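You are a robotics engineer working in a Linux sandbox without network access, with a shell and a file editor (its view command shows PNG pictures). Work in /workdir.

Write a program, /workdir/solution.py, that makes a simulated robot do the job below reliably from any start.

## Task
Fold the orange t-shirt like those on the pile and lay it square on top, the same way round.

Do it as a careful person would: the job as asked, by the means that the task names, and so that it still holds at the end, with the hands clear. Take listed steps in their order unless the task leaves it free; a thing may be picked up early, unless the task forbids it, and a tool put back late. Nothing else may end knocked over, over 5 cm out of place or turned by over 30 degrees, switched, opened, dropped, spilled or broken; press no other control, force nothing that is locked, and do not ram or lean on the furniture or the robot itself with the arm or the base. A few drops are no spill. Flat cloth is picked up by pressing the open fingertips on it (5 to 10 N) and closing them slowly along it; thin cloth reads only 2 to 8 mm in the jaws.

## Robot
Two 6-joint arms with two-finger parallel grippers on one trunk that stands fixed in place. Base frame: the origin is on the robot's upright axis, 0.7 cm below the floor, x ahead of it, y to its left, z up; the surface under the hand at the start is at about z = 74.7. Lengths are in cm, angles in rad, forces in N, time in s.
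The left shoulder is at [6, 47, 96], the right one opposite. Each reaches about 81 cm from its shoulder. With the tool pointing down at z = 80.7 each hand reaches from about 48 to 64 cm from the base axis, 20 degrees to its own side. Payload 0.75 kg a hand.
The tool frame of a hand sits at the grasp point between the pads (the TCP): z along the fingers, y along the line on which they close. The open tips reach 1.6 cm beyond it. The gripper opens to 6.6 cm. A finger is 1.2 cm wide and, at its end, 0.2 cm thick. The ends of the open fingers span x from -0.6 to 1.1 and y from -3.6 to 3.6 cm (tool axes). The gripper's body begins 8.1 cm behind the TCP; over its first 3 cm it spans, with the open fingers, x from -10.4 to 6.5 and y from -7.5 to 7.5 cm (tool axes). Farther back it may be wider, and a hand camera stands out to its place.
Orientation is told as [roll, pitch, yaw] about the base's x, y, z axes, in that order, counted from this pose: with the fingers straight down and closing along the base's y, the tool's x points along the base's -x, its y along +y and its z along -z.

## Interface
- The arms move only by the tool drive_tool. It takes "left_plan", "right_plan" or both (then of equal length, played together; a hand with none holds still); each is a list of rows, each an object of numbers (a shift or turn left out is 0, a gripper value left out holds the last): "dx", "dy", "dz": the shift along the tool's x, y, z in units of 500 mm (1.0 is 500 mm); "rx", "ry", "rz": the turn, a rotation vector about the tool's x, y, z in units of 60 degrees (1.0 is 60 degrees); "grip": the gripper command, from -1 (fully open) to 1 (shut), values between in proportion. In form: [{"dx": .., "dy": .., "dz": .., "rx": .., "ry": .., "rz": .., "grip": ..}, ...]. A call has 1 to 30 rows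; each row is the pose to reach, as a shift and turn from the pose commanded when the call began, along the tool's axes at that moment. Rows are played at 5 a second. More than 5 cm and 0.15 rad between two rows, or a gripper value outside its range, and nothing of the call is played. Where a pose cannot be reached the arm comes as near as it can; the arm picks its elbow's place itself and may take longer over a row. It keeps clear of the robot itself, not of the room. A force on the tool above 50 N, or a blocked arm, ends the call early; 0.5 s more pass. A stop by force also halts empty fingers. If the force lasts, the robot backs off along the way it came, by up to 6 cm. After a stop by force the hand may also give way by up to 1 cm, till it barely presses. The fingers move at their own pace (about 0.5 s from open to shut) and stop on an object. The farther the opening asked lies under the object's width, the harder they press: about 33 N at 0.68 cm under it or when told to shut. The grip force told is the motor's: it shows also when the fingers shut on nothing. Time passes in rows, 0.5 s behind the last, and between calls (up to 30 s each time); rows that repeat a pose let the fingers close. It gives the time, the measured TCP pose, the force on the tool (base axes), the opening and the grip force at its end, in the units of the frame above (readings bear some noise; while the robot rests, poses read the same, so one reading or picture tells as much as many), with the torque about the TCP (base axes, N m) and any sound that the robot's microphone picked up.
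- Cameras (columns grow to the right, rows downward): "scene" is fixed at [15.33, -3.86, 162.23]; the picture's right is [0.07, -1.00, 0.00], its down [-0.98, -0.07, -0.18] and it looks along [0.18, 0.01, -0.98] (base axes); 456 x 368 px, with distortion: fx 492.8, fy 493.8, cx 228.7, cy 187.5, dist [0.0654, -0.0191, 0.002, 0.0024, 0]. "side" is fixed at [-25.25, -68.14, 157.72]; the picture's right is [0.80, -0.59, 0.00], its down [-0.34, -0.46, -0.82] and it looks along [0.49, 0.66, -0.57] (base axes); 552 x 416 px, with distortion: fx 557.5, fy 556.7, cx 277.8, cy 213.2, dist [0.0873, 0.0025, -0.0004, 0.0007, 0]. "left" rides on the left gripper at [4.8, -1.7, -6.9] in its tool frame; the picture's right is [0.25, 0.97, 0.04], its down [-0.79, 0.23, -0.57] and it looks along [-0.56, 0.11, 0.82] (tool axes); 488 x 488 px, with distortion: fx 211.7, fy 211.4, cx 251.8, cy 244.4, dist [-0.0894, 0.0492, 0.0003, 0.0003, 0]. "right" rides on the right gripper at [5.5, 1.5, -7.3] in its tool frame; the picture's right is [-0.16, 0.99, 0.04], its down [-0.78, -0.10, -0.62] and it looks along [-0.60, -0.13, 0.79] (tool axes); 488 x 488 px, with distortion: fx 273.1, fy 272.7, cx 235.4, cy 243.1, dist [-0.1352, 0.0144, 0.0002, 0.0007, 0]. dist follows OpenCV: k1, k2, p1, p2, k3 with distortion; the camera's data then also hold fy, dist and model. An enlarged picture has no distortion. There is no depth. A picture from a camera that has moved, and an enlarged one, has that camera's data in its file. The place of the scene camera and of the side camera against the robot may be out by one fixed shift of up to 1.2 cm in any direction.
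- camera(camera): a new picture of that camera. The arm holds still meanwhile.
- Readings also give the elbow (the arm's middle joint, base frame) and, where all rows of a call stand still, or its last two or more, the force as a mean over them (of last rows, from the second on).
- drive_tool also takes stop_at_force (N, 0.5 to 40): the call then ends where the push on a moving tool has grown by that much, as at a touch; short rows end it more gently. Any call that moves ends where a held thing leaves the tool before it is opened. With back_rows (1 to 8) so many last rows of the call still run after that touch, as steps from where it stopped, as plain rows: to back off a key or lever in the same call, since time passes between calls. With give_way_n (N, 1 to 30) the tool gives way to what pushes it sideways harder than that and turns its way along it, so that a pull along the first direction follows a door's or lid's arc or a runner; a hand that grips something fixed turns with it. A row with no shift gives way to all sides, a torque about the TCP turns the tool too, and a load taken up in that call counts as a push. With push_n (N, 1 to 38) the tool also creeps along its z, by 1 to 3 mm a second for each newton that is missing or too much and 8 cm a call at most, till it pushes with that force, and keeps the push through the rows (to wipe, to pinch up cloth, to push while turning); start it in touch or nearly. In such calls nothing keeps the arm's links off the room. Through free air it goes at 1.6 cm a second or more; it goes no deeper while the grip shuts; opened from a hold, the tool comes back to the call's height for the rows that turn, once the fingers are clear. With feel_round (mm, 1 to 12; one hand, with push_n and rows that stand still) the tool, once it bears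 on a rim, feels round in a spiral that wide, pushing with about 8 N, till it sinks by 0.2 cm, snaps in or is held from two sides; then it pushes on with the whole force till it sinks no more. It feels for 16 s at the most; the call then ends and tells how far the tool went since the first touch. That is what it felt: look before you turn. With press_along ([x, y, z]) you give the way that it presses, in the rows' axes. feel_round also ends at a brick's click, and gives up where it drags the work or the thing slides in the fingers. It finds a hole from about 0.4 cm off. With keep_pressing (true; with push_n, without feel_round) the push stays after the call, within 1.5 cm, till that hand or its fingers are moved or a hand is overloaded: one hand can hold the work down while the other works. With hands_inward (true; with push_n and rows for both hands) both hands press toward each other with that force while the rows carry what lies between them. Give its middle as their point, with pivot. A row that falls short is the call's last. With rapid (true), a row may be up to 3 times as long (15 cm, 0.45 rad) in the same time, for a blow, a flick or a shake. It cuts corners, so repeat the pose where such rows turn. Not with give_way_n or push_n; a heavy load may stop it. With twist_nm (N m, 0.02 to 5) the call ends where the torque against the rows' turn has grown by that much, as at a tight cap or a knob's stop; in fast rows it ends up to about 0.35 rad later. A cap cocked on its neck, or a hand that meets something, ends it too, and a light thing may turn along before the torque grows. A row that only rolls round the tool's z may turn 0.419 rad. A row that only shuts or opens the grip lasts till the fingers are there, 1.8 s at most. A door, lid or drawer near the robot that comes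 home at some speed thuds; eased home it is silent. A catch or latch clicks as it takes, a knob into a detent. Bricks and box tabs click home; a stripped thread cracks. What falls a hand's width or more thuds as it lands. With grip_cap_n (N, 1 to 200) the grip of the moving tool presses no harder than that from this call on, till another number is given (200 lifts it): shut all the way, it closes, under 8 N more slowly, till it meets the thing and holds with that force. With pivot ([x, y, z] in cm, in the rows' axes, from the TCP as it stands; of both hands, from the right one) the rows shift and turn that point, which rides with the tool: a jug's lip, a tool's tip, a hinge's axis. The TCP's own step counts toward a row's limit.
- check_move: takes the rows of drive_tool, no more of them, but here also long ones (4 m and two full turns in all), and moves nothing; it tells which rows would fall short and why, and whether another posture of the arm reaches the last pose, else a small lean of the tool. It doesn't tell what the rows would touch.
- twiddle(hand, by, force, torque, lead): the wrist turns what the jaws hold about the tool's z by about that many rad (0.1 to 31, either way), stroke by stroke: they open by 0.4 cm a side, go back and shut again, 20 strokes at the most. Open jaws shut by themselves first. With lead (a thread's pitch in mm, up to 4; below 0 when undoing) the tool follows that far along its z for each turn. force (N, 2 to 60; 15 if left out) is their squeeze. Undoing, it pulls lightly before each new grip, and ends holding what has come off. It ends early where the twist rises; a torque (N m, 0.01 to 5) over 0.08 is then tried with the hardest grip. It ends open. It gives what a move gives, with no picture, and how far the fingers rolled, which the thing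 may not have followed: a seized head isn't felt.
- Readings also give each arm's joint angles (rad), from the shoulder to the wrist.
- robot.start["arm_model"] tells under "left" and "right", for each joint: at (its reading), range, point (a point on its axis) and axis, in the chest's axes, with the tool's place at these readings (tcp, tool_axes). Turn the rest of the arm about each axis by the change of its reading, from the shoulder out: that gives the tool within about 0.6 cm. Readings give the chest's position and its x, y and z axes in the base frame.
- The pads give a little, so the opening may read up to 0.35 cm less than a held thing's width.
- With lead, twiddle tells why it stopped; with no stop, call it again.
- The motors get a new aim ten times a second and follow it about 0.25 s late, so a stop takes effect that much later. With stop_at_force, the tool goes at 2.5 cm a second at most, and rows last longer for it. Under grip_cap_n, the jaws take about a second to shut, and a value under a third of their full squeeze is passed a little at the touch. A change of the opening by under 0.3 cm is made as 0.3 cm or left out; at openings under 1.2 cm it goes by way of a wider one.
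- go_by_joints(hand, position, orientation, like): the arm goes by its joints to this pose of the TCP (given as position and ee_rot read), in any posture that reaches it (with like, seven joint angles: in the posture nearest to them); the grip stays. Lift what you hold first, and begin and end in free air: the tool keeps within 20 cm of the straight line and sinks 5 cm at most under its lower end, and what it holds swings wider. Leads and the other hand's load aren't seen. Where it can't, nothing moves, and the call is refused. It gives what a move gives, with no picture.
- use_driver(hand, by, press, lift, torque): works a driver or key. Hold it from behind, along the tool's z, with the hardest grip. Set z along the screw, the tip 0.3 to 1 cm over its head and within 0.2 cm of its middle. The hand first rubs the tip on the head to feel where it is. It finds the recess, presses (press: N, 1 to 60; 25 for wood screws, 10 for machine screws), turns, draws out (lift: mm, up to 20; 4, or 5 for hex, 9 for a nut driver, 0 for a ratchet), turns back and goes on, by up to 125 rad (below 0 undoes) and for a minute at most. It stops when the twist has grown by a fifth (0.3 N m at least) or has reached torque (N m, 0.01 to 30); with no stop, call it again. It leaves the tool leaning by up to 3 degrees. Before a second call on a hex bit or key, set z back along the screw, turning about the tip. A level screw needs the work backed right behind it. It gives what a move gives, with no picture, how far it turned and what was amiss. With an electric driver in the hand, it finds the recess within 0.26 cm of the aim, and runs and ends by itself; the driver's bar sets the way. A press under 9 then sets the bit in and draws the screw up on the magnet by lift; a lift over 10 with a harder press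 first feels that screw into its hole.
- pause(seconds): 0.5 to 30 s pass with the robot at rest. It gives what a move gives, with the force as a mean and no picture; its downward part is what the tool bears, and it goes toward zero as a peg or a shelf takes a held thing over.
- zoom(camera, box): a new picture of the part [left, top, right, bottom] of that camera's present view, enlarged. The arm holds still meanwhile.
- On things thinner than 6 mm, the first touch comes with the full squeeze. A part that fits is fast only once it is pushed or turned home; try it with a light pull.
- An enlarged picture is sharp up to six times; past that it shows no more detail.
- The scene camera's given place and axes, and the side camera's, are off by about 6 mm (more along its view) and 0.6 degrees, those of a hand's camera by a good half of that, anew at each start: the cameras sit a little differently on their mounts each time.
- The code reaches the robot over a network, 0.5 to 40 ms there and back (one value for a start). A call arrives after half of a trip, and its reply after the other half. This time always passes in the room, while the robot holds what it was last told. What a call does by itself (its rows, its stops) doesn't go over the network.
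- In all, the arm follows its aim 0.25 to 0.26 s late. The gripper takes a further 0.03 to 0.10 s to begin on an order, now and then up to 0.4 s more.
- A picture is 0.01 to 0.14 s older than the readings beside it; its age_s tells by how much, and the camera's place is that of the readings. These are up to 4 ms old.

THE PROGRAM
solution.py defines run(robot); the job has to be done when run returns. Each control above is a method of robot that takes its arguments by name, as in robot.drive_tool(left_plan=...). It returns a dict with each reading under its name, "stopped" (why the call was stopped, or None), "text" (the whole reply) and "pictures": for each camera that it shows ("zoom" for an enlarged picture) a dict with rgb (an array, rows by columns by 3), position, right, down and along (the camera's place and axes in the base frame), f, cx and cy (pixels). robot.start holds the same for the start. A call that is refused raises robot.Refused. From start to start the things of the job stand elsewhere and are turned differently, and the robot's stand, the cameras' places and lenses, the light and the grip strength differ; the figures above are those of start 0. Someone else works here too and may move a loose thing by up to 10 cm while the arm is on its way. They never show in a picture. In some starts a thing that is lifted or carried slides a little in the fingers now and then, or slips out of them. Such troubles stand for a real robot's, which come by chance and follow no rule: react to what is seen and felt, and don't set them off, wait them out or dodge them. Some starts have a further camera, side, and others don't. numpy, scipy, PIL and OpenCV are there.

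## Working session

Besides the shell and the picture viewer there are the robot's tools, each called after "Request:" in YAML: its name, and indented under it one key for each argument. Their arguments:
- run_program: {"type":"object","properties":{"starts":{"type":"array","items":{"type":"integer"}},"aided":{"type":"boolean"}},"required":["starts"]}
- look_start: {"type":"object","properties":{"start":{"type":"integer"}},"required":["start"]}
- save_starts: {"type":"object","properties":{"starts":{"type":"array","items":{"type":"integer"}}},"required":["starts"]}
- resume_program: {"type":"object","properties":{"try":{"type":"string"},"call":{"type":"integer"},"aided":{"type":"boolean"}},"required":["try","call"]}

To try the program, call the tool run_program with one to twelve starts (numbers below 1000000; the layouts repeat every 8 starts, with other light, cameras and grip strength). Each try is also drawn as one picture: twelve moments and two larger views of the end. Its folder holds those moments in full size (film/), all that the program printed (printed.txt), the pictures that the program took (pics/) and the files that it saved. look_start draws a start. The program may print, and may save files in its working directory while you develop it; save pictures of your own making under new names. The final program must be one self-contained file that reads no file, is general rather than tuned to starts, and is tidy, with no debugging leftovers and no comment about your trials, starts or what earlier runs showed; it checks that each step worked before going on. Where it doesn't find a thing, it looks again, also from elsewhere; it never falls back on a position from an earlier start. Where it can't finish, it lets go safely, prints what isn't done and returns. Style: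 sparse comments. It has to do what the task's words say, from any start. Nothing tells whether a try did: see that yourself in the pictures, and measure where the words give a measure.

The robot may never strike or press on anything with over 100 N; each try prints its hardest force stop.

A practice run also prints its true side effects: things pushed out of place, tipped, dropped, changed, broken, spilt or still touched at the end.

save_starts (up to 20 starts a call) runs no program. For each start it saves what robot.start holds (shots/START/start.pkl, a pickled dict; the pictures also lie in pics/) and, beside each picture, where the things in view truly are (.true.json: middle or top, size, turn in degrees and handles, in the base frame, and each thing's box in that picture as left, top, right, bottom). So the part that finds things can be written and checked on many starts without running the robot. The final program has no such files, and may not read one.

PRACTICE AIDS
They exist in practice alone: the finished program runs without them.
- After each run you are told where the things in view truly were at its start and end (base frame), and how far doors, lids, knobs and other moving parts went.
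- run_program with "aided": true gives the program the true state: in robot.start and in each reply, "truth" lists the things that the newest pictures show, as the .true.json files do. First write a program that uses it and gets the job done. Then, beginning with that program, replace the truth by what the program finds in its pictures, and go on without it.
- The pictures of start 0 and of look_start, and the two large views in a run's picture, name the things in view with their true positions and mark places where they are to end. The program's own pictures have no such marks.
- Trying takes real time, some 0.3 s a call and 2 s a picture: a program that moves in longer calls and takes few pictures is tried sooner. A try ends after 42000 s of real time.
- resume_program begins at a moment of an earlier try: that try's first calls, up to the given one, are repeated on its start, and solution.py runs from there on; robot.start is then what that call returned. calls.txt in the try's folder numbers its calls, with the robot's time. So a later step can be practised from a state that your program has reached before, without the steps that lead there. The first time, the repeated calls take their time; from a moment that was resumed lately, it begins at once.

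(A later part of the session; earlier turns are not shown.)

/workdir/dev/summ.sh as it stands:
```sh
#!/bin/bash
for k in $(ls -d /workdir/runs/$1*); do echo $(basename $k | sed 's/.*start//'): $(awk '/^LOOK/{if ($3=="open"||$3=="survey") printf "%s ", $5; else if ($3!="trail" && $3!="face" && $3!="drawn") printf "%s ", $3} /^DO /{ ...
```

Request:
run_program:
  starts: [120,121,122,123,124,125,126,127,128,129,130,131]
  aided: true

```text
start 120: the program ran to its end; ended at 467 s after 440 calls; force stops 0; side effects: tee pile was pushed out of place; picture: runs/053_start120/film.png
truly, at the start (base frame, cm): orange t-shirt middle [36.0, -4.8, 77.7], its own corners (two of the hem, then the upper outer ends) [[29.8, -14.2, 75.1], [33.1, -11.2, 75.5], [38.4, -14.7, 74.8], [31.3, 5.5, 74.8]], the middle of its top edge [42.5, -12.8, 74.9], 20% lying open; folded orange t-shirt middle [49.4, -36.4, 79.6]; folded orange t-shirt middle [49.6, -36.9, 77.6]; folded orange t-shirt middle [49.8, -36.1, 75.7]
truly, at the end (base frame, cm): orange t-shirt middle [51.7, 0.7, 75.2], its own corners (two of the hem, then the upper outer ends) [[26.6, -15.6, 75.1], [27.7, 15.0, 75.4], [59.7, 20.6, 75.5], [61.5, -18.5, 74.8]], the middle of its top edge [73.8, 1.5, 74.9], 91% lying open; folded orange t-shirt middle [49.6, -42.2, 79.3]; folded orange t-shirt middle [49.8, -42.0, 77.4]; folded orange t-shirt middle [50.3, -41.0, 75.6]
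Not done: out of time

start 121: the program ran to its end; ended at 669 s after 630 calls; force stops 0; side effects: tee pile was pushed out of place; picture: runs/053_start121/film.png
truly, at the start (base frame, cm): orange t-shirt middle [43.9, 1.9, 77.3], its own corners (two of the hem, then the upper outer ends) [[42.5, -13.1, 75.9], [45.7, -8.1, 75.0], [44.4, -4.9, 74.8], [36.4, 12.9, 74.8]], the middle of its top edge [54.6, 3.9, 75.9], 23% lying open; folded orange t-shirt middle [48.4, -26.4, 79.7]; folded orange t-shirt middle [48.0, -26.9, 77.6]; folded orange t-shirt middle [48.8, -26.6, 75.7]
truly, at the end (base frame, cm): orange t-shirt middle [37.5, 12.3, 78.2], its own corners (two of the hem, then the upper outer ends) [[34.2, 12.8, 74.9], [33.5, 11.3, 74.9], [39.5, 11.7, 78.0], [40.3, 22.2, 74.8]], the middle of its top edge [43.3, 12.6, 75.1], 17% lying open; folded orange t-shirt middle [40.7, -16.5, 79.0]
Not done: cleared

start 122: the program ran to its end; ended at 653 s after 638 calls; force stops 0; side effects: tee pile was pushed out of place; picture: runs/053_start122/film.png
truly, at the start (base frame, cm): orange t-shirt middle [48.5, 8.8, 76.8], its own corners (two of the hem, then the upper outer ends) [[40.3, 12.6, 73.9], [44.9, 7.4, 73.8], [47.3, 2.6, 73.8], [38.9, 19.5, 73.8]], the middle of its top edge [59.2, 7.5, 75.0], 19% lying open; folded orange t-shirt middle [41.8, -33.2, 78.6]; folded orange t-shirt middle [42.1, -33.7, 76.6]; folded orange t-shirt middle [42.1, -32.9, 74.7]
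truly, at the end (base frame, cm): orange t-shirt middle [37.8, 13.2, 77.6], its own corners (two of the hem, then the upper outer ends) [[37.5, 16.4, 73.9], [39.1, 6.9, 73.9], [43.1, 12.4, 79.9], [37.9, 18.9, 82.8]], the middle of its top edge [43.3, 8.6, 75.8], 14% lying open
Not done: out of time

start 123: the program ran to its end; ended at 668 s after 606 calls; force stops 0; side effects: tee pile was pushed out of place; picture: runs/053_start123/film.png
truly, at the start (base frame, cm): orange t-shirt middle [43.2, -4.4, 77.4], its own corners (two of the hem, then the upper outer ends) [[35.9, -6.6, 74.2], [41.8, -4.7, 75.2], [45.5, -12.7, 74.1], [37.5, 5.4, 74.1]], the middle of its top edge [54.5, -9.6, 74.7], 17% lying open; folded orange t-shirt middle [47.0, -44.6, 78.9]; folded orange t-shirt middle [46.4, -44.7, 76.9]
truly, at the end (base frame, cm): orange t-shirt middle [38.4, 12.2, 77.5], its own corners (two of the hem, then the upper outer ends) [[36.3, 17.8, 74.1], [37.3, 10.9, 74.1], [34.9, 8.1, 74.1], [37.9, 11.3, 78.6]], the middle of its top edge [43.3, 13.3, 75.2], 15% lying open
Not done: out of time

start 124: the program ran to its end; ended at 548 s after 514 calls; force stops 0; side effects: tee pile was pushed out of place; picture: runs/053_start124/film.png
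truly, at the start (base frame, cm): orange t-shirt middle [45.6, -8.2, 76.7], its own corners (two of the hem, then the upper outer ends) [[37.5, -8.2, 74.1], [39.8, -16.2, 74.3], [44.6, -17.0, 74.0], [40.2, 1.5, 74.0]], the middle of its top edge [56.5, -9.6, 75.2], 20% lying open; folded orange t-shirt middle [38.6, -38.0, 78.9]; folded orange t-shirt middle [39.0, -38.4, 76.8]; folded orange t-shirt middle [38.9, -37.6, 74.9]
truly, at the end (base frame, cm): orange t-shirt middle [37.6, 11.1, 77.8], its own corners (two of the hem, then the upper outer ends) [[34.5, 18.9, 74.1], [39.5, 7.5, 74.2], [36.8, 10.3, 80.0], [33.9, 14.6, 78.5]], the middle of its top edge [42.9, 8.9, 74.1], 16% lying open; folded orange t-shirt middle [39.7, -16.2, 78.3]
Not done: out of time

start 125: the program ran to its end; ended at 665 s after 619 calls; force stops 0; side effects: tee pile was pushed out of place; picture: runs/053_start125/film.png
truly, at the start (base frame, cm): orange t-shirt middle [46.9, 9.9, 76.9], its own corners (two of the hem, then the upper outer ends) [[41.6, 13.6, 74.0], [47.7, 13.1, 75.9], [52.3, 3.9, 73.9], [41.3, 17.0, 73.9]], the middle of its top edge [58.8, 10.7, 74.0], 20% lying open; folded orange t-shirt middle [53.8, -19.8, 78.7]; folded orange t-shirt middle [53.7, -20.4, 76.7]; folded orange t-shirt middle [54.3, -19.7, 74.8]
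truly, at the end (base frame, cm): orange t-shirt middle [37.3, 11.9, 77.8], its own corners (two of the hem, then the upper outer ends) [[33.9, 11.1, 73.9], [41.6, 5.3, 74.0], [39.8, 13.4, 79.5], [33.7, 14.4, 78.7]], the middle of its top edge [45.2, 8.5, 74.4], 16% lying open
Not done: out of time

start 126: the program ran to its end; ended at 603 s after 553 calls; force stops 0; side effects: tee pile was pushed out of place; picture: runs/053_start126/film.png
truly, at the start (base frame, cm): orange t-shirt middle [45.7, 2.9, 76.5], its own corners (two of the hem, then the upper outer ends) [[43.1, -0.5, 74.3], [47.3, -4.7, 78.2], [45.1, -8.5, 73.4], [38.2, 10.2, 73.4]], the middle of its top edge [55.0, 0.5, 74.3], 17% lying open; folded orange t-shirt middle [50.9, -34.5, 78.2]; folded orange t-shirt middle [51.0, -35.1, 76.2]; folded orange t-shirt middle [51.3, -34.3, 74.2]
truly, at the end (base frame, cm): orange t-shirt middle [36.6, 11.5, 76.7], its own corners (two of the hem, then the upper outer ends) [[36.6, 13.8, 73.4], [36.9, 9.5, 73.4], [34.8, 4.2, 73.4], [37.7, 14.1, 79.5]], the middle of its top edge [47.1, 11.5, 73.4], 20% lying open
Not done: cleared

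start 127: the program ran to its end; ended at 638 s after 599 calls; force stops 0; side effects: tee pile was pushed out of place; picture: runs/053_start127/film.png
truly, at the start (base frame, cm): orange t-shirt middle [39.3, 1.6, 76.5], its own corners (two of the hem, then the upper outer ends) [[33.2, 1.2, 73.3], [40.7, -3.4, 73.6], [42.7, -4.0, 73.3], [35.6, 7.8, 73.3]], the middle of its top edge [49.4, 0.0, 73.3], 17% lying open; folded orange t-shirt middle [42.7, -45.1, 78.1]; folded orange t-shirt middle [43.0, -45.6, 76.1]; folded orange t-shirt middle [43.1, -44.8, 74.1]
truly, at the end (base frame, cm): orange t-shirt middle [36.0, 11.2, 77.0], its own corners (two of the hem, then the upper outer ends) [[36.4, 14.0, 73.3], [35.4, 3.9, 74.0], [33.9, 12.8, 77.4], [33.7, 12.4, 76.6]], the middle of its top edge [43.8, 11.7, 73.6], 16% lying open
Not done: out of time

start 128: the program ran to its end; ended at 510 s after 477 calls; force stops 0; side effects: tee pile was pushed out of place; picture: runs/053_start128/film.png
truly, at the start (base frame, cm): orange t-shirt middle [36.0, -4.8, 77.7], its own corners (two of the hem, then the upper outer ends) [[29.8, -14.2, 75.1], [33.1, -11.2, 75.5], [38.4, -14.7, 74.8], [31.3, 5.5, 74.8]], the middle of its top edge [42.5, -12.8, 74.9], 20% lying open; folded orange t-shirt middle [49.4, -36.4, 79.6]; folded orange t-shirt middle [49.6, -36.9, 77.6]; folded orange t-shirt middle [49.8, -36.1, 75.7]
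truly, at the end (base frame, cm): orange t-shirt middle [52.7, 23.7, 76.1], its own corners (two of the hem, then the upper outer ends) [[51.0, 11.5, 75.2], [59.1, 10.8, 75.8], [51.2, 26.5, 75.8], [49.5, 26.7, 77.0]], the middle of its top edge [54.3, 12.1, 74.9], 26% lying open; folded orange t-shirt middle [40.2, -16.9, 79.2]
Not done: out of time

start 129: the program ran to its end; ended at 686 s after 653 calls; force stops 0; side effects: tee pile was pushed out of place; picture: runs/053_start129/film.png
truly, at the start (base frame, cm): orange t-shirt middle [43.9, 1.9, 77.3], its own corners (two of the hem, then the upper outer ends) [[42.5, -13.1, 75.9], [45.7, -8.1, 75.0], [44.4, -4.9, 74.8], [36.4, 12.9, 74.8]], the middle of its top edge [54.6, 3.9, 75.9], 23% lying open; folded orange t-shirt middle [48.4, -26.4, 79.7]; folded orange t-shirt middle [48.0, -26.9, 77.6]; folded orange t-shirt middle [48.8, -26.6, 75.7]
truly, at the end (base frame, cm): orange t-shirt middle [41.2, 21.3, 76.2], its own corners (two of the hem, then the upper outer ends) [[31.8, 21.8, 75.6], [33.1, 19.3, 75.4], [38.4, 24.3, 76.0], [43.4, 21.1, 77.4]], the middle of its top edge [27.9, 19.7, 74.9], 26% lying open; folded orange t-shirt middle [40.6, -16.5, 79.2]
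Not done: out of time

start 130: the program ran to its end; ended at 476 s after 446 calls; force stops 0; side effects: tee pile was pushed out of place; picture: runs/053_start130/film.png
truly, at the start (base frame, cm): orange t-shirt middle [48.5, 8.8, 76.8], its own corners (two of the hem, then the upper outer ends) [[40.3, 12.6, 73.9], [44.9, 7.4, 73.8], [47.3, 2.6, 73.8], [38.9, 19.5, 73.8]], the middle of its top edge [59.2, 7.5, 75.0], 19% lying open; folded orange t-shirt middle [41.8, -33.2, 78.6]; folded orange t-shirt middle [42.1, -33.7, 76.6]; folded orange t-shirt middle [42.1, -32.9, 74.7]
truly, at the end (base frame, cm): orange t-shirt middle [40.2, -1.1, 74.6], its own corners (two of the hem, then the upper outer ends) [[30.3, -20.2, 73.9], [49.1, -4.4, 74.0], [31.2, 25.2, 77.0], [56.2, -15.4, 74.2]], the middle of its top edge [51.8, 11.4, 73.9], 57% lying open; folded orange t-shirt middle [42.4, -42.7, 78.3]; folded orange t-shirt middle [42.6, -42.8, 76.4]; folded orange t-shirt middle [43.1, -41.8, 74.6]
Not done: out of time

start 131: the program ran to its end; ended at 420 s after 380 calls; force stops 0; side effects: none; picture: runs/053_start131/film.png
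truly, at the start (base frame, cm): orange t-shirt middle [43.2, -4.4, 77.4], its own corners (two of the hem, then the upper outer ends) [[35.9, -6.6, 74.2], [41.8, -4.7, 75.2], [45.5, -12.7, 74.1], [37.5, 5.4, 74.1]], the middle of its top edge [54.5, -9.6, 74.7], 17% lying open; folded orange t-shirt middle [47.0, -44.6, 78.9]; folded orange t-shirt middle [46.4, -44.7, 76.9]; folded orange t-shirt middle [47.1, -45.1, 74.9]
truly, at the end (base frame, cm): orange t-shirt middle [51.9, 1.5, 74.5], its own corners (two of the hem, then the upper outer ends) [[28.6, -14.1, 75.5], [26.9, 16.3, 75.4], [63.6, 27.4, 75.3], [63.6, -23.4, 74.6]], the middle of its top edge [72.0, 2.4, 74.4], 94% lying open; folded orange t-shirt middle [47.0, -44.6, 78.9]; folded orange t-shirt middle [46.4, -44.7, 76.9]; folded orange t-shirt middle [47.1, -45.1, 74.9]
Not done: out of time
```

```bash
cd /workdir/dev; ./summ.sh 053; for f in ../runs/053_*/log.txt; do echo == $f; grep -E "CHECK|MISPLACED|SETBACK" $f | cut -c1-220; done
```

```text
120: 304 room L 591 L 1126 L 1194 C 1270 [SETBACK a hand has no hold of the cloth] 1213 C 1272 H across 1542 H 1540 H 1678 [FAILED out of time] 79min
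121: 369 room L [SETBACK an arm could not follow] 424 L 587 L 1044 L 1253 H across 1622 fold half strip packet packet packet lain lain top clear clear [FAILED cleared] 132min
122: 337 room L [SETBACK a hand has no hold of the cloth] 354 L 718 L 1052 L 1076 C 1244 H 1702 fold half strip packet packet packet lain top [SETBACK the shirt sticks out from the pile] clear clear 223 [FAILED out of time] 119min
123: 267 L 430 L 1292 L 1177 C 1223 H across 1640 fold half strip packet packet packet lain top [SETBACK the shirt does not lie evenly] clear clear 239 [FAILED out of time] 125min
124: 329 room L 426 L 1290 H 1761 fold half strip packet packet packet lain top [SETBACK the shirt sticks out from the pile] clear clear 242 [FAILED out of time] 105min
125: 299 room L 642 L 1196 H across 1678 H 1750 fold half strip packet packet packet lain lain top [SETBACK the shirt sticks out from the pile] clear clear 230 [FAILED out of time] 134min
126: 274 room L 630 L 1301 H across 1654 fold half strip packet packet packet lain lain top clear clear [FAILED cleared] 122min
127: 263 L [SETBACK a hand has no hold of the cloth] 260 L 626 L 1146 L 1290 H 1737 fold half strip packet packet packet lain lain lain top [SETBACK the shirt sticks out from the pile] clear clear 246 [FAILED out of time] 129min
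128: 303 room L 573 L 1254 C 1264 H across 1649 H 1672 fold half strip packet packet [SETBACK the shirt is not folded to size] 493 [FAILED out of time] 90min
129: 349 room L 388 L 976 C 1365 H across 1478 C 1283 H 1641 fold half strip packet packet packet [MISSED] packet [MISSED] packet [MISSED] [SETBACK the hands do not get all layers of the folded shirt] 447 [FAILED out of time] 112min
130: 317 room L 658 L 969 L 947 L 1021 C 1239 H 1701 fold half [SETBACK a sleeve is not folded in] 724 C 1057 L 994 [FAILED out of time] 83min
131: 273 L 469 L 1020 L 1114 L 1243 H across 1557 C 1326 C 1352 H 1730 [FAILED out of time] 77min
== ../runs/053_start120/log.txt
SETBACK a hand has no hold of the cloth
== ../runs/053_start121/log.txt
SETBACK an arm could not follow
MISPLACED lime [-6.73 -2.37] sides [11.17 -8.25] [ 11.17 -12.46] bounds [ 1.35 -2.64] [False  True]
MISPLACED lime [-4.16 -0.1 ] sides [11.17 -8.25] [ 11.23 -10.79] bounds [ 1.42 -0.97] [False  True]
CHECK [-0.16 -0.33] [0.92 1.38] [-3.92 -0.27] [1.65 4.5  0.21]
== ../runs/053_start122/log.txt
SETBACK a hand has no hold of the cloth
MISPLACED lime [-4.79 -1.01] sides [10.3  nan] [11.23   nan] bounds [0.84  nan] [ True False]
CHECK [3.23 0.34] [-0.02  3.26] [-3.46 -2.46] [1.95 5.85 0.26]
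SETBACK the shirt sticks out from the pile
== ../runs/053_start123/log.txt
MISPLACED lime [-3.98 -1.1 ] sides [10.34 -8.98] [ 11.13 -10.79] bounds [ 0.38 -0.04] [ True  True]
CHECK [0.29 0.03] [0.11 2.12] [-3.05 -2.23] [2.4  5.1  0.31]
SETBACK the shirt does not lie evenly
== ../runs/053_start124/log.txt
MISPLACED lime [-3.64 -2.81] sides [ 9.21 -9.21] [  9.21 -10.67] bounds [-0.69 -0.77] [False  True]
CHECK [ 2.28 -0.52] [-0.12  3.37] [-2.02 -3.72] [2.55 5.25 0.3 ]
SETBACK the shirt sticks out from the pile
== ../runs/053_start125/log.txt
MISPLACED lime [-5.24 -2.62] sides [11.65 -8.15] [ 11.65 -12.49] bounds [ 1.28 -2.12] [False  True]
MISPLACED lime [-4.21 -0.66] sides [11.65 -8.15] [ 11.72 -10.96] bounds [ 1.35 -0.59] [False  True]
CHECK [3.3  1.45] [-0.83  4.18] [-2.01 -0.87] [2.1  4.95 0.21]
SETBACK the shirt sticks out from the pile
== ../runs/053_start126/log.txt
MISPLACED lime [-6.96 -1.34] sides [ 9.62 -8.28] [  9.95 -10.89] bounds [-0.33 -0.6 ] [False  True]
MISPLACED lime [-4.09 -0.59] sides [ 9.62 -8.28] [ 10.29 -10.75] bounds [ 0.   -0.46] [ True  True]
CHECK [ 1.81 -0.09] [0.45 1.99] [-2.52 -1.39] [2.25 4.8  0.13]
== ../runs/053_start127/log.txt
SETBACK a hand has no hold of the cloth
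MISPLACED lime [-5.07 -4.17] sides [10.59 -8.41] [ 10.59 -12.35] bounds [ 0.59 -2.35] [False  True]
MISPLACED lime [-4.45 -2.67] sides [10.59 -8.41] [ 10.59 -11.61] bounds [ 0.59 -1.61] [False  True]
MISPLACED lime [-4.18 -1.36] sides [10.59 -8.41] [ 10.59 -10.55] bounds [ 0.59 -0.55] [False  True]
CHECK [3.57 0.27] [-0.36  2.28] [-2.79 -2.28] [1.95 4.8  0.17]
SETBACK the shirt sticks out from the pile
== ../runs/053_start128/log.txt
SETBACK the shirt is not folded to size
== ../runs/053_start129/log.txt
SETBACK the hands do not get all layers of the folded shirt
== ../runs/053_start130/log.txt
SETBACK a sleeve is not folded in
== ../runs/053_start131/log.txt
```

```bash
cd /workdir/dev; wc -l motion.py vision.py scene.py shirt.py job.py unfold.py fold.py stack.py main.py; cat stack.py main.py
```

```text
  212 motion.py
  232 vision.py
  208 scene.py
  112 shirt.py
  255 job.py
  146 unfold.py
  114 fold.py
  327 stack.py
   93 main.py
 1699 total
GYRATION = 7.7
HOLDS = 5, 6.5, 6
WAIST = -8, -6, -4
SCOOP_DEPTH, SCOOP_BITE = 4, 3.2
ROCK = .44
SCOOP_LEAN = 1.05
PUSH_TILTS = (*np.arange(.4, .9, .02), *np.arange(.38, .08, -.02))


class Top:
    """What a round of views shows on and round the pile, in the pile's frame."""

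    def __init__(self, bench, views, pile=None):
        register(views[1:], bench.known, bench.z, .01, rough=False)
        self.views, self.pile, self.table = views, pile or bench.pile, bench.top
        self.level = bench.z + self.pile.height + 2
        self.half = np.array([self.pile.length, self.pile.width]) / 2
        self.heights, self.inside = relief(views, bench.z, self.pile.pose), (self.half - abs(PATCH)).min(-1)

    @property
    def roughness(self):
        return np.std((self.heights - ndimage.gaussian_filter(self.heights, 10))[self.inside > 4])

    def silhouette(self, views):
        for view in views:
            view.classify(self.level, self.table)
        return self.pile.pose.local(GRID[morph(Sight(views, self.level, polygon(self.pile.corners())).mask, cv2.MORPH_OPEN, .8)])

    def waist(self, view):
        """How far cloth goes to the left and to the right at the waist; NaN where the picture ends before it does."""
        along, across = self.silhouette([view]).T
        sides = np.array([side * np.mean([np.max(side * across[abs(along - place) < .3], initial=0) for place in WAIST]) for side in (1, -1)])
        shown = [sample(view.seen * 1., self.pile.pose.world([[place, beyond] for place in WAIST])).min() > .5 for beyond in sides + 2 * APART]
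        return np.where(shown, sides, np.nan)

    @property
    def overhang(self):
        return np.max(abs(self.silhouette(self.views)) - self.half, initial=0)

    def print_in(self, views):
        centres = []
        for view in views:
            view.classify(self.level + 1, self.table)
            centres.append(print_centre(view, polygon(self.pile.corners(1))))
        centres = [centre for centre in centres if centre is not None]
        return self.pile.pose.local(np.median(centres, 0)) if centres else None


class Stacker(Folder):
    """Bringing the pile to where both hands reach it, laying the folded shirt on it and pushing it back."""

    def packet(self, sight, pose):
        """Pose of the folded shirt's middle, and its length."""
        pose = Pose(*middle(sight.mask), pose.angle)
        places = np.arange(-7, 8)
        for _ in range(2):
            sides, ends = sight.sides_at(pose, places), sight.ends_at(pose, places, 0)
            skew = (np.polyfit(places, sides.mean(1), 1)[0] - np.polyfit(places, ends[:, 1], 1)[0]) / 2
            pose = pose.shifted(0, sides.mean(), skew)
        length, widths = np.percentile(ends[:, 0], 80) - ends[:, 1].mean(), sides[:, 0] - sides[:, 1]
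        log('packet', pose.origin, np.degrees(pose.angle), 'size %.1f %.1f' % (length, widths.mean()), 'fill %.2f' % (sight.area / length / widths.mean()), ends.T[:, ::2].round(1).tolist(), sides.T[:, ::2].round(1).tolist(), self.tee and (self.tee['corners'], self.tee['top_z'] - self.z))  #D
        expect(abs(length - 1 - self.pile.length) < 3 and -3.1 < widths.mean() - self.pile.width < 2
               and .85 < sight.area / length / widths.mean() < 1.06, 'the shirt is not folded to size')
        return pose.shifted(ends[:, 1].mean() + length / 2), length

    def push_course(self, goal):
        """Poses of the pile on an arc towards the goal, and the pose, in the pile's frame, of the fingers that drive it so."""
        pile = self.pile
        shift = distance(goal.origin, pile.centre)
        spin = np.clip(wrap(goal.angle - pile.angle), -.09 * shift, .09 * shift)
        poses, course, curvature = pile.pose.arc(goal.origin, spin)
        way, across = frame(course)
        lines = np.outer(np.array([-2.9, 2.9]) - GYRATION ** 2 * curvature, across)
        depths = (np.array([pile.length, pile.width]) / 2 + np.sign(way) * lines) / np.maximum(abs(way), 1e-6)
        contacts = lines - np.outer(depths.min(1), way)
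        return poses, Pose(*contacts.mean(0), heading(contacts[1] - contacts[0]) - np.pi / 2)

    def push_route(self, hand, poses, fingers):
        """Poses of the hand for as much of that course as it can reach."""
        route = []
        flip = abs(wrap(poses[len(poses) // 2].angle + fingers.angle - hand.outward(self.pile.centre))) > 1.9
        for pose, gap in [(poses[0], 2.8), *((pose, -1.6) for pose in poses)]:
            spot, yaw = at(pose.world(fingers.world([-gap, 0])), self.z + 1.4), pose.angle + fingers.angle
            rot = hand.first_to_reach([spot], (upright(yaw, tilt) @ turn(flip * np.pi * UP) for tilt in PUSH_TILTS))
            if rot is None:
                break
            route.append((spot - TIP * rot[:, 2], rot))
        return route

    def push_pile(self, goal, whole=False):
        """Push low against the pile's side with the open fingers, as far as one hand can; False if none can."""
        poses, fingers = self.push_course(goal)
        hand, route = max(((h, self.push_route(h, poses, fingers)) for h in self.hands), key=lambda choice: len(choice[1]))
        log('push', self.pile.centre, round(np.degrees(self.pile.angle)), 'to', goal.origin, round(np.degrees(goal.angle)), 'fingers', fingers.origin, round(np.degrees(fingers.angle)), len(poses), hand.name, len(route) - 1)  #D
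        if len(route) <= (len(poses) if whole else min(len(poses), 3)):
            return False
        (start, rot), *route = route
        self.rig.move({hand: [(at(start, self.z + 26), upright(hand.outward(start)), OPEN), (start + 13 * UP, rot), (start + 3 * UP, rot)]}, rest=1)
        self.rig.steer({hand: (start, rot)})
        self.rig.move({hand: [(pos + hand.lag * UP, rot) for pos, rot in route]})
        self.rig.steer({hand: route[-1]})
        back = hand.pos - hand.lag * [1, 1, 0] - at(3.5 * frame(poses[len(route) - 1].angle + fingers.angle)[0], -1)
        self.rig.move({hand: [(back, None), (back + 15 * UP, None)]})
        self.pile = self.pile.moved(poses[len(route) - 1])
        return True

    def slide_pile(self, goal):
        pile = self.pile
        beyond = Pose(*goal.origin + 2.5 * unit(goal.origin - pile.centre), goal.angle + .1 * wrap(goal.angle - pile.angle))
        self.slide(self.right, [pile.pose, beyond], pile.height + 2 * self.covered, 4)
        self.pile = pile.moved(goal)

    def make_room(self, sight):
        """Slide the pile aside if it stands where the shirt is to be spread."""
        for _ in range(3):
            if self.pile_edge < -28.5:
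                break
            self.slide_pile(Pose(max(self.pile.centre[0], self.near_edge(-30, -50) + 13), -43, 0))
            sight = self.look('room', PILE_STATIONS)
        return sight

    def pile_at(self, pose, within, angle):
        return distance(pose.origin, self.pile.centre) < within and abs(wrap(pose.angle - self.pile.angle)) < angle

    def return_pile(self):
        """Bring the pile back to where it stood; where no hand reaches all the way, the left passes it to the right."""
        for _ in range(6):
            if self.pile_at(self.home, 2.2, .3):
                break
            x, y = self.pile.centre
            pushed = self.covered and distance(self.home.origin, self.pile.centre) > 1.5 and (
                self.push_pile(self.home, whole=y > -18) or (y > -20 and self.push_pile(Pose(min(x, 40), -22.5, 0))))
            if not pushed:
                self.slide_pile(self.home)
            self.look('pushed', PILE_STATIONS)
        log('home', self.home.origin, np.degrees(self.home.angle))  #D
        return self.pile_at(self.home, 4.5, .45)

    def tow(self, pose, goal, spin):
        """Draw the folded shirt along an arc by its leading edge, so that it turns without wrinkling."""
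        poses, course, curvature = pose.arc(goal, spin)
        aside = np.clip(-GYRATION ** 2 * curvature, -6.3, 6.3)
        spot = np.array([np.sqrt(7 ** 2 - aside ** 2), aside]) @ frame(course)
        poses.append(poses[-1].shifted(*pose.local(poses[1].origin), poses[1].angle - pose.angle))
        log('tow', pose.origin, round(np.degrees(pose.angle)), 'to', goal, round(np.degrees(pose.angle + spin)), 'spot', spot, len(poses))  #D
        self.slide(self.left, [p.shifted(*spot) for p in poses], 2.2, 3)
        return poses[-2]

    def bring_together(self, pose):
        """Slide the folded shirt, its open end towards the robot, and the pile side by side."""
        place = Pose(max(self.near_edge(12, 34) + 13, 40), 22, np.pi)
        stand = Pose(max(self.near_edge(-5, -32) + 12.5, 40), -16, 0)
        for _ in range(7):
            sight = self.look('packet', PILE_STATIONS if self.pile.centre[1] < -20 else ())
            pose, length = self.packet(sight, pose)
            spin = wrap(place.angle - pose.angle + 1) - 1
            shirt_there, pile_there = distance(pose.origin, place.origin) < 3.2 and abs(spin) < .25, self.pile_at(stand, 2.5, .2)
            if shirt_there and pile_there:
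                return sight, pose, length
            if spin < -2.1:
                pose = self.tow(pose, place.world([-12, 0]), spin + np.pi / 2)
            elif not shirt_there:
                pose = self.tow(pose, place.origin, spin)
            if not pile_there:
                self.slide_pile(stand)
        raise Setback('the shirt and the pile could not be brought together')

    def holding(self, pose, ahead, span, height, flip=0, gap=0, lean=1):
        """Poses of both hands, pointing at each other across a line ahead of the pose and rolled about it by flip.

        The span and the height are those of their lower fingertips."""
        poses = {}
        for hand in self.hands:
            rot = turn(-hand.side * lean * at(pose.axes[0], 0)) @ upright(pose.angle + hand.side * flip)
            tip = TIP * rot[:, 2] - (gap / 2 + .3) * np.sign(rot[2, 1]) * rot[:, 1]
            poses[hand] = at(pose.world([ahead, hand.side * span / 2]), self.z + height) - tip, rot
        return poses

    def scoop(self, grip, width):
        """Work a finger under either side of the folded shirt and shut the jaws.

        If a hand has not got all layers, they draw back and False is given."""
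        start, under, span = width + 4.5, width - 2 * SCOOP_DEPTH, width - 2 * SCOOP_BITE
        above = self.holding(grip, 0, start + 3, 13, 0, JAWS, SCOOP_LEAN)
        expect(self.rig.move({h: [(pos, rot, OPEN), (pos - 9 * UP, rot)] for h, (pos, rot) in above.items()}, rest=3),
               'an arm could not get to the cloth')
        free = {h: h.force[2] for h in self.hands}
        self.rig.steer(self.holding(grip, 0, start, 1.2, 0, JAWS, SCOOP_LEAN), rest=3)
        give = {h: h.lag + .8 * UP for h in self.hands}
        free = {h: max(free[h], h.force[2]) for h in self.hands}

        def stage(span, height=0, gap=JAWS, lean=SCOOP_LEAN, rock=0):
            return {h: (pos + give[h], rot @ turn(h.side * rock * UP), opening(gap))
                    for h, (pos, rot) in self.holding(grip, 0, span, height, 0, gap, lean).items()}

        def follow(*stages, **options):
            self.rig.move({h: [stage[h] for stage in stages] for h in self.hands}, step=.8, **options)
            log('tips', [(grip.local(h.lower_tip[:2]).round(1).tolist(), round(float(h.lower_tip[2] - self.z), 2), round(float(h.force[2] - free[h]), 1)) for h in self.hands])  #D

        def skim(apart, least, most, rounds):
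            """Lower or raise the fingertips till they rest lightly on the table."""
            for _ in range(rounds):
                pushes = {h: h.force[2] - free[h] for h in self.hands}
                for hand, push in pushes.items():
                    give[hand][2] += -.22 if push < least else np.clip((push - 3) / 25, -.1, .4)
                if all(least <= push < most for push in pushes.values()):
                    break
                follow(stage(apart), rest=2)
        skim(start, 2.5, 8, 14)

        # Rocking lets the cloth climb the fingers instead of being pushed along.
        rocks = ROCK * np.array([1, -1, 1, -1, 0])
        spans = np.linspace(start, under, 6)
        for last, apart in zip(spans, spans[1:]):
            follow(*(stage(s, rock=rock) for s, rock in zip(np.linspace(last, apart, len(rocks)), rocks)), rapid=True)
            skim(apart, -np.inf, 12, 4)
        self.peek('slid', True)  #D
        follow(stage(span, .3, 3, .95), *[stage(span, 1.3, 0, .85)] * 2)
        self.peek('shut', True)  #D
        if all(h.gap > .45 for h in self.hands):
            return True
        log('MISSED')  #D
        follow(stage(span, .3, 3, .95), stage(span + 2, .3), stage(start + 2, .3))
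        return False

    def pick_up(self, pose):
        """Lift the folded shirt by its shoulders; gives its length and width, how much of it hangs down, and the hands' span."""
        for hold in HOLDS:
            sight, pose, length = self.bring_together(pose)
            self.bare = Top(self, sight.views)
            held = np.median(sight.ends_at(pose, range(-7, 8), 0)[:, 0]) - hold
            sides = sight.sides_at(pose, held + np.arange(-1, 2)).mean(0)
            grip, drop, span = pose.shifted(held, sides.mean(), np.pi), length / 2 + held, np.ptp(sides) - 2 * SCOOP_BITE - .2
            log('held', held, sides)  #D
            if self.scoop(grip, np.ptp(sides)):
                self.carry(self.holding(grip, 0, span, 6, .5), step=1.5)
                self.carry(self.holding(grip, 7, span, 15, 1.3), self.holding(grip, 8, span, drop + 12, 1.6), step=2)
                log('span', span, distance(*(h.fingertips for h in self.hands)))  #D
                return length, np.ptp(sight.sides_at(pose, WAIST).mean(0)), drop, span
        raise Setback('the hands do not get all layers of the folded shirt')

    def drape(self, end, span, drop):
        """Hang the shirt before the pile's edge and draw it over, till the hands stand at the end pose."""
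        top, front = self.pile.height, -self.pile.length / 2 - 2 - self.pile.pose.local(end.origin)[0]
        self.carry(self.holding(end, front, span, top + drop + 5, 1.6), step=2.5)
        self.rig.steer(self.holding(end, front, span, top + drop - 4, 1.6), step=2, rest=1)
        for ahead, height, flip in ((-9, drop - 4, 1.9), (-3, drop - 9, 2.3), (0, 1.8, 2.6)):
            self.check_hold(self.hands)
            self.rig.steer(self.holding(end, ahead, span, top + height, flip), 1 + (ahead == 0), step=1.5)
        self.check_hold(self.hands)

    def misplacement(self, width):
        """How far ahead the held shirt's print lies, and how far to the left its waist; zero for what cannot be seen."""
        view = self.glance('lain').views[0]
        before, now = self.bare.waist(self.bare.views[0]), self.bare.waist(view)
        lime = self.bare.print_in([view])
        ahead, aside = (0, 0) if lime is None else lime + [PRINT_OFFSET + .5, 0]
        bounds = now - (width + .6) * APART
        jutting = abs(now) > abs(before) + .4
        log('MISPLACED lime', lime, 'sides', before, now, 'bounds', bounds, jutting)  #D
        return ahead, bounds[jutting].mean() if jutting.any() else np.fmax(np.fmin(.8 * aside, bounds[0]), bounds[1])

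    def unhand(self, end, span):
        """Draw the fingers out from under the shirt, each while the other hand keeps it in place."""
        def place(hand, ahead, wider, height, flip, gap=0):
            return self.holding(end, ahead, span + wider, self.pile.height + height, flip, gap)[hand]

        def draw_out(hand):
            (opened, rot), (out, _) = place(hand, 0, 0, 1.3, 2.8, 3), place(hand, 3, 13, 2, 2.8, 3)
            self.rig.move({hand: [(opened + hand.lag, rot, opening(3)), (None, None), (out + hand.lag, rot)]}, step=1)
            self.peek('left', True)  #D
        left, right = self.hands
        draw_out(left)
        self.rig.move({left: [place(left, 0, 15, 10, 2.6), (*place(left, -2, -4, 8, 2.6), SHUT), place(left, -2, -4, 5, 2.6)]})
        self.rig.steer({left: place(left, -2, -4, .3, 2.6)}, 1, step=1.5)
        draw_out(right)
        self.rig.move({h: [place(h, -2, wider, 10, 2.6), place(h, -5, 16, 18, 1)] for h, wider in ((left, -4), (right, 16))})

    def lay_on_pile(self, pose):
        """The shirt hangs from its shoulders; drawn over the pile, it comes to lie face up."""
        length, width, drop, span = self.pick_up(pose)
        self.covered, pile = True, self.pile
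        end = pile.pose.shifted(drop - length / 2 - 2.3)
        for slack in (1, 1.3, np.inf):
            self.drape(end, span, drop)
            self.peek('lain', True)  #D
            ahead, aside = self.misplacement(width)
            if abs(ahead) < 1.2 * slack and abs(aside) < slack:
                break
            self.carry(*(self.holding(end, back, span, pile.height + height, flip)
                         for back, height, flip in ((-4, drop - 6, 2.1), (-10, drop + 4, 1.6))), step=2)
            end = end.shifted(-ahead, -.25 * aside, np.clip(.06 * aside, -.25, .25))
        self.unhand(end, span)

    def check_top(self):
        bare = self.bare
        now = Top(self, self.look('top').views, bare.pile)
        load, lime = now.heights - bare.heights, now.print_in(now.views)
        thin, thick = np.percentile(load[bare.inside > 2.8], [3, 99])
        S = now.silhouette(now.views); log('CHECK', S.max(0) - now.half, -S.min(0) - now.half, lime, np.array([thin, thick, now.roughness]))  #D
        expect(now.overhang < 2.6, 'the shirt sticks out from the pile')
        expect(lime is not None and distance(lime, [-PRINT_OFFSET, 0]) < 2.6, 'the print does not lie as on the pile')
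        expect(.5 < thin and thick < 6.8 and now.roughness < .3, 'the shirt does not lie evenly')

    def clear_pile(self):
        """Lift a badly laid shirt off the pile again, by an edge."""
        hand, bare = self.right, self.bare
        for way in np.array([[1, 0], [0, -1], [0, 1]] * 2):
            now = Top(self, self.look('clear').views, bare.pile)
            load = now.heights - np.maximum(bare.heights, bare.pile.height - .5) > 1
            log('load', load[bare.inside > 2].mean())  #D
            if load[bare.inside > 2].mean() < .1:
                self.covered = False
                return
            core = PATCH.reshape(-1, 2)[np.argmax(ndimage.distance_transform_edt(load & (bare.inside > 0)))]
            behind, aside = np.moveaxis((core - PATCH) @ frame(heading(way)).T, -1, 0)
            edge = behind[~load & (behind > 0) & (abs(aside) < .5)].min(initial=14)
            spot = at(bare.pile.pose.world(core - (edge - 1.7) * way), self.z + bare.pile.height + .6)
            pos, rot = hand.touching(spot, upright(bare.pile.angle + np.pi / 2 * way[0]))
            self.rig.move({hand: [(pos + 14 * UP, rot, OPEN), (pos + 5 * UP, rot)]}, rest=1)
            self.rig.steer({hand: (pos, rot)}, 1, step=1.5)
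            self.rig.move({hand: [(None, None, opening(gap)) for gap in (5, 3.5, 2, 0, 0)]})
            if THIN < hand.gap < 1.6:
                self.rig.move({hand: [(pos + 14 * UP, rot)]}, step=2)
                self.snap('lifted', 'side' if 'side' in self.robot.start['pictures'] else 'scene', spot + [5, 0, 3], 44)  #D
            self.release()
        raise Failed('the shirt does not lie neatly on the pile')
class Job(Stacker):
    def __init__(self, robot):
        super().__init__(robot)
        self.lead = None
        self.hem_lays, self.fresh = 0, True

    def insist(self, step, *arguments):
        """Repeat a step whose pinch came up empty."""
        for _ in range(2):
            try:
                return step(*arguments)
            except Missed:
                log('MISSED')  #D
                self.release()
        return step(*arguments)

    def lies_ready(self, sight, body):
        hem = body.pose.world(HEM_MIDDLE)
        collar_free = body.slopes.mean() - 2 * max(0, body.lacking.max() - 1) > 3.2 - self.hem_lays
        return (body.fit > .88 and body.spans.min() > 18.5 and collar_free and not sight.face_up
                and abs(body.pose.angle) < .15 and abs(hem[1]) < 3.5 and abs(body.pose.world([-17, 0])[1]) < 4
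                and -3 < hem[0] - self.hem_line < 2.5)

    def unfold(self, sight, body):
        """Take the hem corners if they lie free, else the cuffs, else any tip."""
        sides = find_sides(sight) if sight.area > 650 else []
        ring = outline(sight.mask)
        hems = [body.hems] if body and body.fit > .85 and self.hem_lays < 3 else []
        cuffs = [body.cuffs] if body and body.fit > .72 and body.spans.min() > 21 else []
        cuffs += [(s.cuff, ring[np.argmax(distance(ring, s.hem))]) for s in sides if distance(ring, s.hem).max() > 46]
        log('SIDES', [(s.sign, round(np.degrees(s.pose.angle)), s.cuff.round().tolist(), s.hem.round().tolist(), False) for s in sides], 'up', sight.face_up)  #D

        def take(pairs):
            return any(distance(*tips) > 20 and self.take_tips(sight, sorted(tips, key=lambda tip: -tip[1])) for tips in pairs)
        lays, self.hem_lays = self.hem_lays, 0
        if take(hems):
            log('DO open_out')  #D
            wrong_face = sight.face_up and abs(body.pose.angle) < 1.2 and sight.area > 1350
            self.open_out(wrong_face)
            self.hem_lays = 1 if wrong_face else lays + 1
        elif take(cuffs):
            log('DO lay_taut')  #D
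            self.lay_taut()
        else:
            log('DO loosen')  #D
            self.loosen(sight, sides)
        self.misses, self.fresh = [], True

    def advance(self, sight):
        """Take the shirt one step on; True once it lies on the pile."""
        body = find_body(sight) if sight.area > 750 else None
        if body: log('BODY', body.pose.world(HEM_MIDDLE), round(np.degrees(wrap(body.pose.angle))), 'fit %.2f surplus %d' % (body.fit, body.surplus), body.spans, body.lacking, body.slopes, sight.face_up)  #D
        if not (body and self.fresh and self.lies_ready(sight, body)):
            self.unfold(sight, body)
            return False
        log('DO fold')  #D
        self.fresh = False
        for hand, height in zip(self.hands, (2, 2.5)):
            self.fold_sleeve(hand, sight, body.pose, height)
        self.insist(self.fold_corners, body.pose)
        self.lay_on_pile(self.insist(self.fold_hem, body.pose))
        self.check_top()
        if CLEAR: log('PASSED'); self.clear_pile(); raise Failed('cleared')  #D
        return True

    def work(self, sight):
        for _ in range(30):
            try:
                if self.advance(self.make_room(sight)):
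                    return expect(self.return_pile(), 'the pile is not back in its place', Failed)
            except (Setback, self.robot.Refused) as trouble:
                log('SETBACK', trouble)  #D
                self.release()
                self.lead = None
                if self.covered:
                    self.clear_pile()
            sight = self.look('open')
            if time.time() - T0 > LIMIT: raise Failed('out of time')  #D
        raise Failed('the shirt is not folded')


def run(robot):
    job = Job(robot)
    try:
        job.work(job.survey())
        log('DONE'); job.park(job.hands); job.snap('end', 'scene', at(job.pile.centre, job.z + 7), 34)  #D
    except (Failed, Setback, robot.Refused) as trouble:
        job.release()
        print('Not done:', trouble)
        log('FAILED', trouble)  #D
    except Exception: import traceback; log(traceback.format_exc()); print(traceback.format_exc()[-150:])  #D
    pickle.dump(TRACK, open('track.pkl', 'wb')); log('real', time.time() - T0)  #D
LIMIT = 4500; CLEAR = True  #D
```

```bash
cd /workdir/dev; timeout 500 python3 t_st2.py 053; cat t_st2.py | head -50
```

```text
5.2889180183410645 2.252153158187866
6.445826768875122 2.132594108581543
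053_start121/look40_top.pkl cover 1.00 thick [1.5  1.95 3.15 4.05 4.5 ] bare [-1.53 -0.63  0.72]
5.074059724807739 2.205763101577759
4.5849409103393555 2.148206949234009
053_start122/look35_top.pkl cover 1.00 thick [1.65 3.   4.2  5.25 5.7 ] bare [-1.68 -0.93  0.12]
5.098852872848511 2.091381788253784
5.7456090450286865 2.183992385864258
053_start123/look35_top.pkl cover 1.00 thick [2.1  2.7  3.45 4.2  7.8 ] bare [-3.74 -0.29  1.21]
6.69127345085144 2.149005889892578
6.7959840297698975 2.026704788208008
053_start124/look31_top.pkl cover 1.00 thick [2.1  2.85 4.2  4.95 5.25] bare [-1.61 -0.86  0.49]
4.357756614685059 1.841198205947876
4.879094123840332 1.8326194286346436
053_start125/look40_top.pkl cover 1.00 thick [1.8  2.55 3.3  4.35 4.95] bare [-1.33 -0.58  0.62]
3.8819470405578613 1.8217427730560303
4.3599512577056885 1.792037010192871
053_start126/look37_top.pkl cover 1.00 thick [2.25 2.4  3.45 4.05 4.8 ] bare [-1.46 -0.71  0.64]
4.028599500656128 1.8293399810791016
4.602230787277222 1.8526513576507568
053_start127/look41_top.pkl cover 1.00 thick [1.95 2.55 3.15 4.5  4.95] bare [-1.85 -0.95  0.7 ]
exec(open('/workdir/dev/off.py').read())
PATCH = np.moveaxis(np.mgrid[15:-15:-1 / 8, 15:-15:-1 / 8], 0, -1)
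rows=[]
for a in sys.argv[1:]:
  for D in sorted(glob.glob(f'/workdir/runs/{a}*')):
    fs=sorted(glob.glob(D+'/look*.pkl'),key=lambda f:int(f.split('/look')[1].split('_')[0])); K=None
    for i,f in enumerate(fs):
        if not f.endswith('_top.pkl') or 'pushed' in fs[i-1]: continue
        c='/tmp/st_'+f[14:].replace('/','_')
        if not os.path.exists(c):
            if K is None:
                d=pickle.load(open(fs[0],'rb')); K=load_views(d); [v.find_grain(d['z']) for v in K]
            b=[g for g in fs[:i] if 'packet' in g or 'survey' in g][-1]; H=[]; pose=None; I=[]; E=[]
            for g in (b,f):
                d=pickle.load(open(g,'rb')); V=load_views(d); t=time.time(); register(V[1:],K,d['z'],.01,rough=False); t1=time.time()
                if pose is None: p=d['pile']; pose=Pose(*p['centre'],p['angle'])
                H.append(relief(V,d['z'],pose)); print(t1-t,time.time()-t1,flush=True); E.append([v.error for v in V])
                best=max(V[:7],key=lambda v: sample(v.flat(d['z']+7)[1]*1.,pose.world(PATCH[::20,::20]*.85).reshape(-1,2)).mean()-.003*distance(v.origin[:2],pose.origin)*45/(v.origin[2]-d['z']))
                rays=np.float32(best.rays(pose.world(PATCH).reshape(-1,2),d['z']+p['height']+1.5*len(I))).reshape(*PATCH.shape[:2],3); im=0
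                for t in best.tiles: im=np.maximum(im,cv2.remap(t['rgb'],*project(t,rays),cv2.INTER_LINEAR))
                I.append(im[...,::-1].copy())
            pickle.dump((H,I,p,E),open(c,'wb'))
        H,I,p,E=pickle.load(open(c,'rb'))
        T=H[1]-H[0]; inner=(abs(PATCH)<np.array([p['length'],p['width']])/2-2.8).all(-1)
        print(f[14:],'cover %.2f'%(T[inner]>.7).mean(),'thick',np.percentile(T[inner],[2,10,50,90,99]),'bare',np.percentile(H[0][inner],[1,50,99])-p['height'])
        cv2.putText(I[1],D[14:].replace('start',''),(2,12),0,.45,(255,255,255),1)
        C=lambda h,m: cv2.applyColorMap((h/m*255).clip(0,255).astype('u1'),cv2.COLORMAP_TURBO)
        col=[I[1],C(H[0],12),C(H[1],12),C(T,6)]
        for im in col: cv2.rectangle(im,(int(120-4*p['width']),int(120-4*p['length'])),(int(120+4*p['width']),int(120+4*p['length'])),(255,255,255),1)
        rows.append(np.vstack(col))
cv2.imwrite('/workdir/m.png',np.hstack(rows))
```

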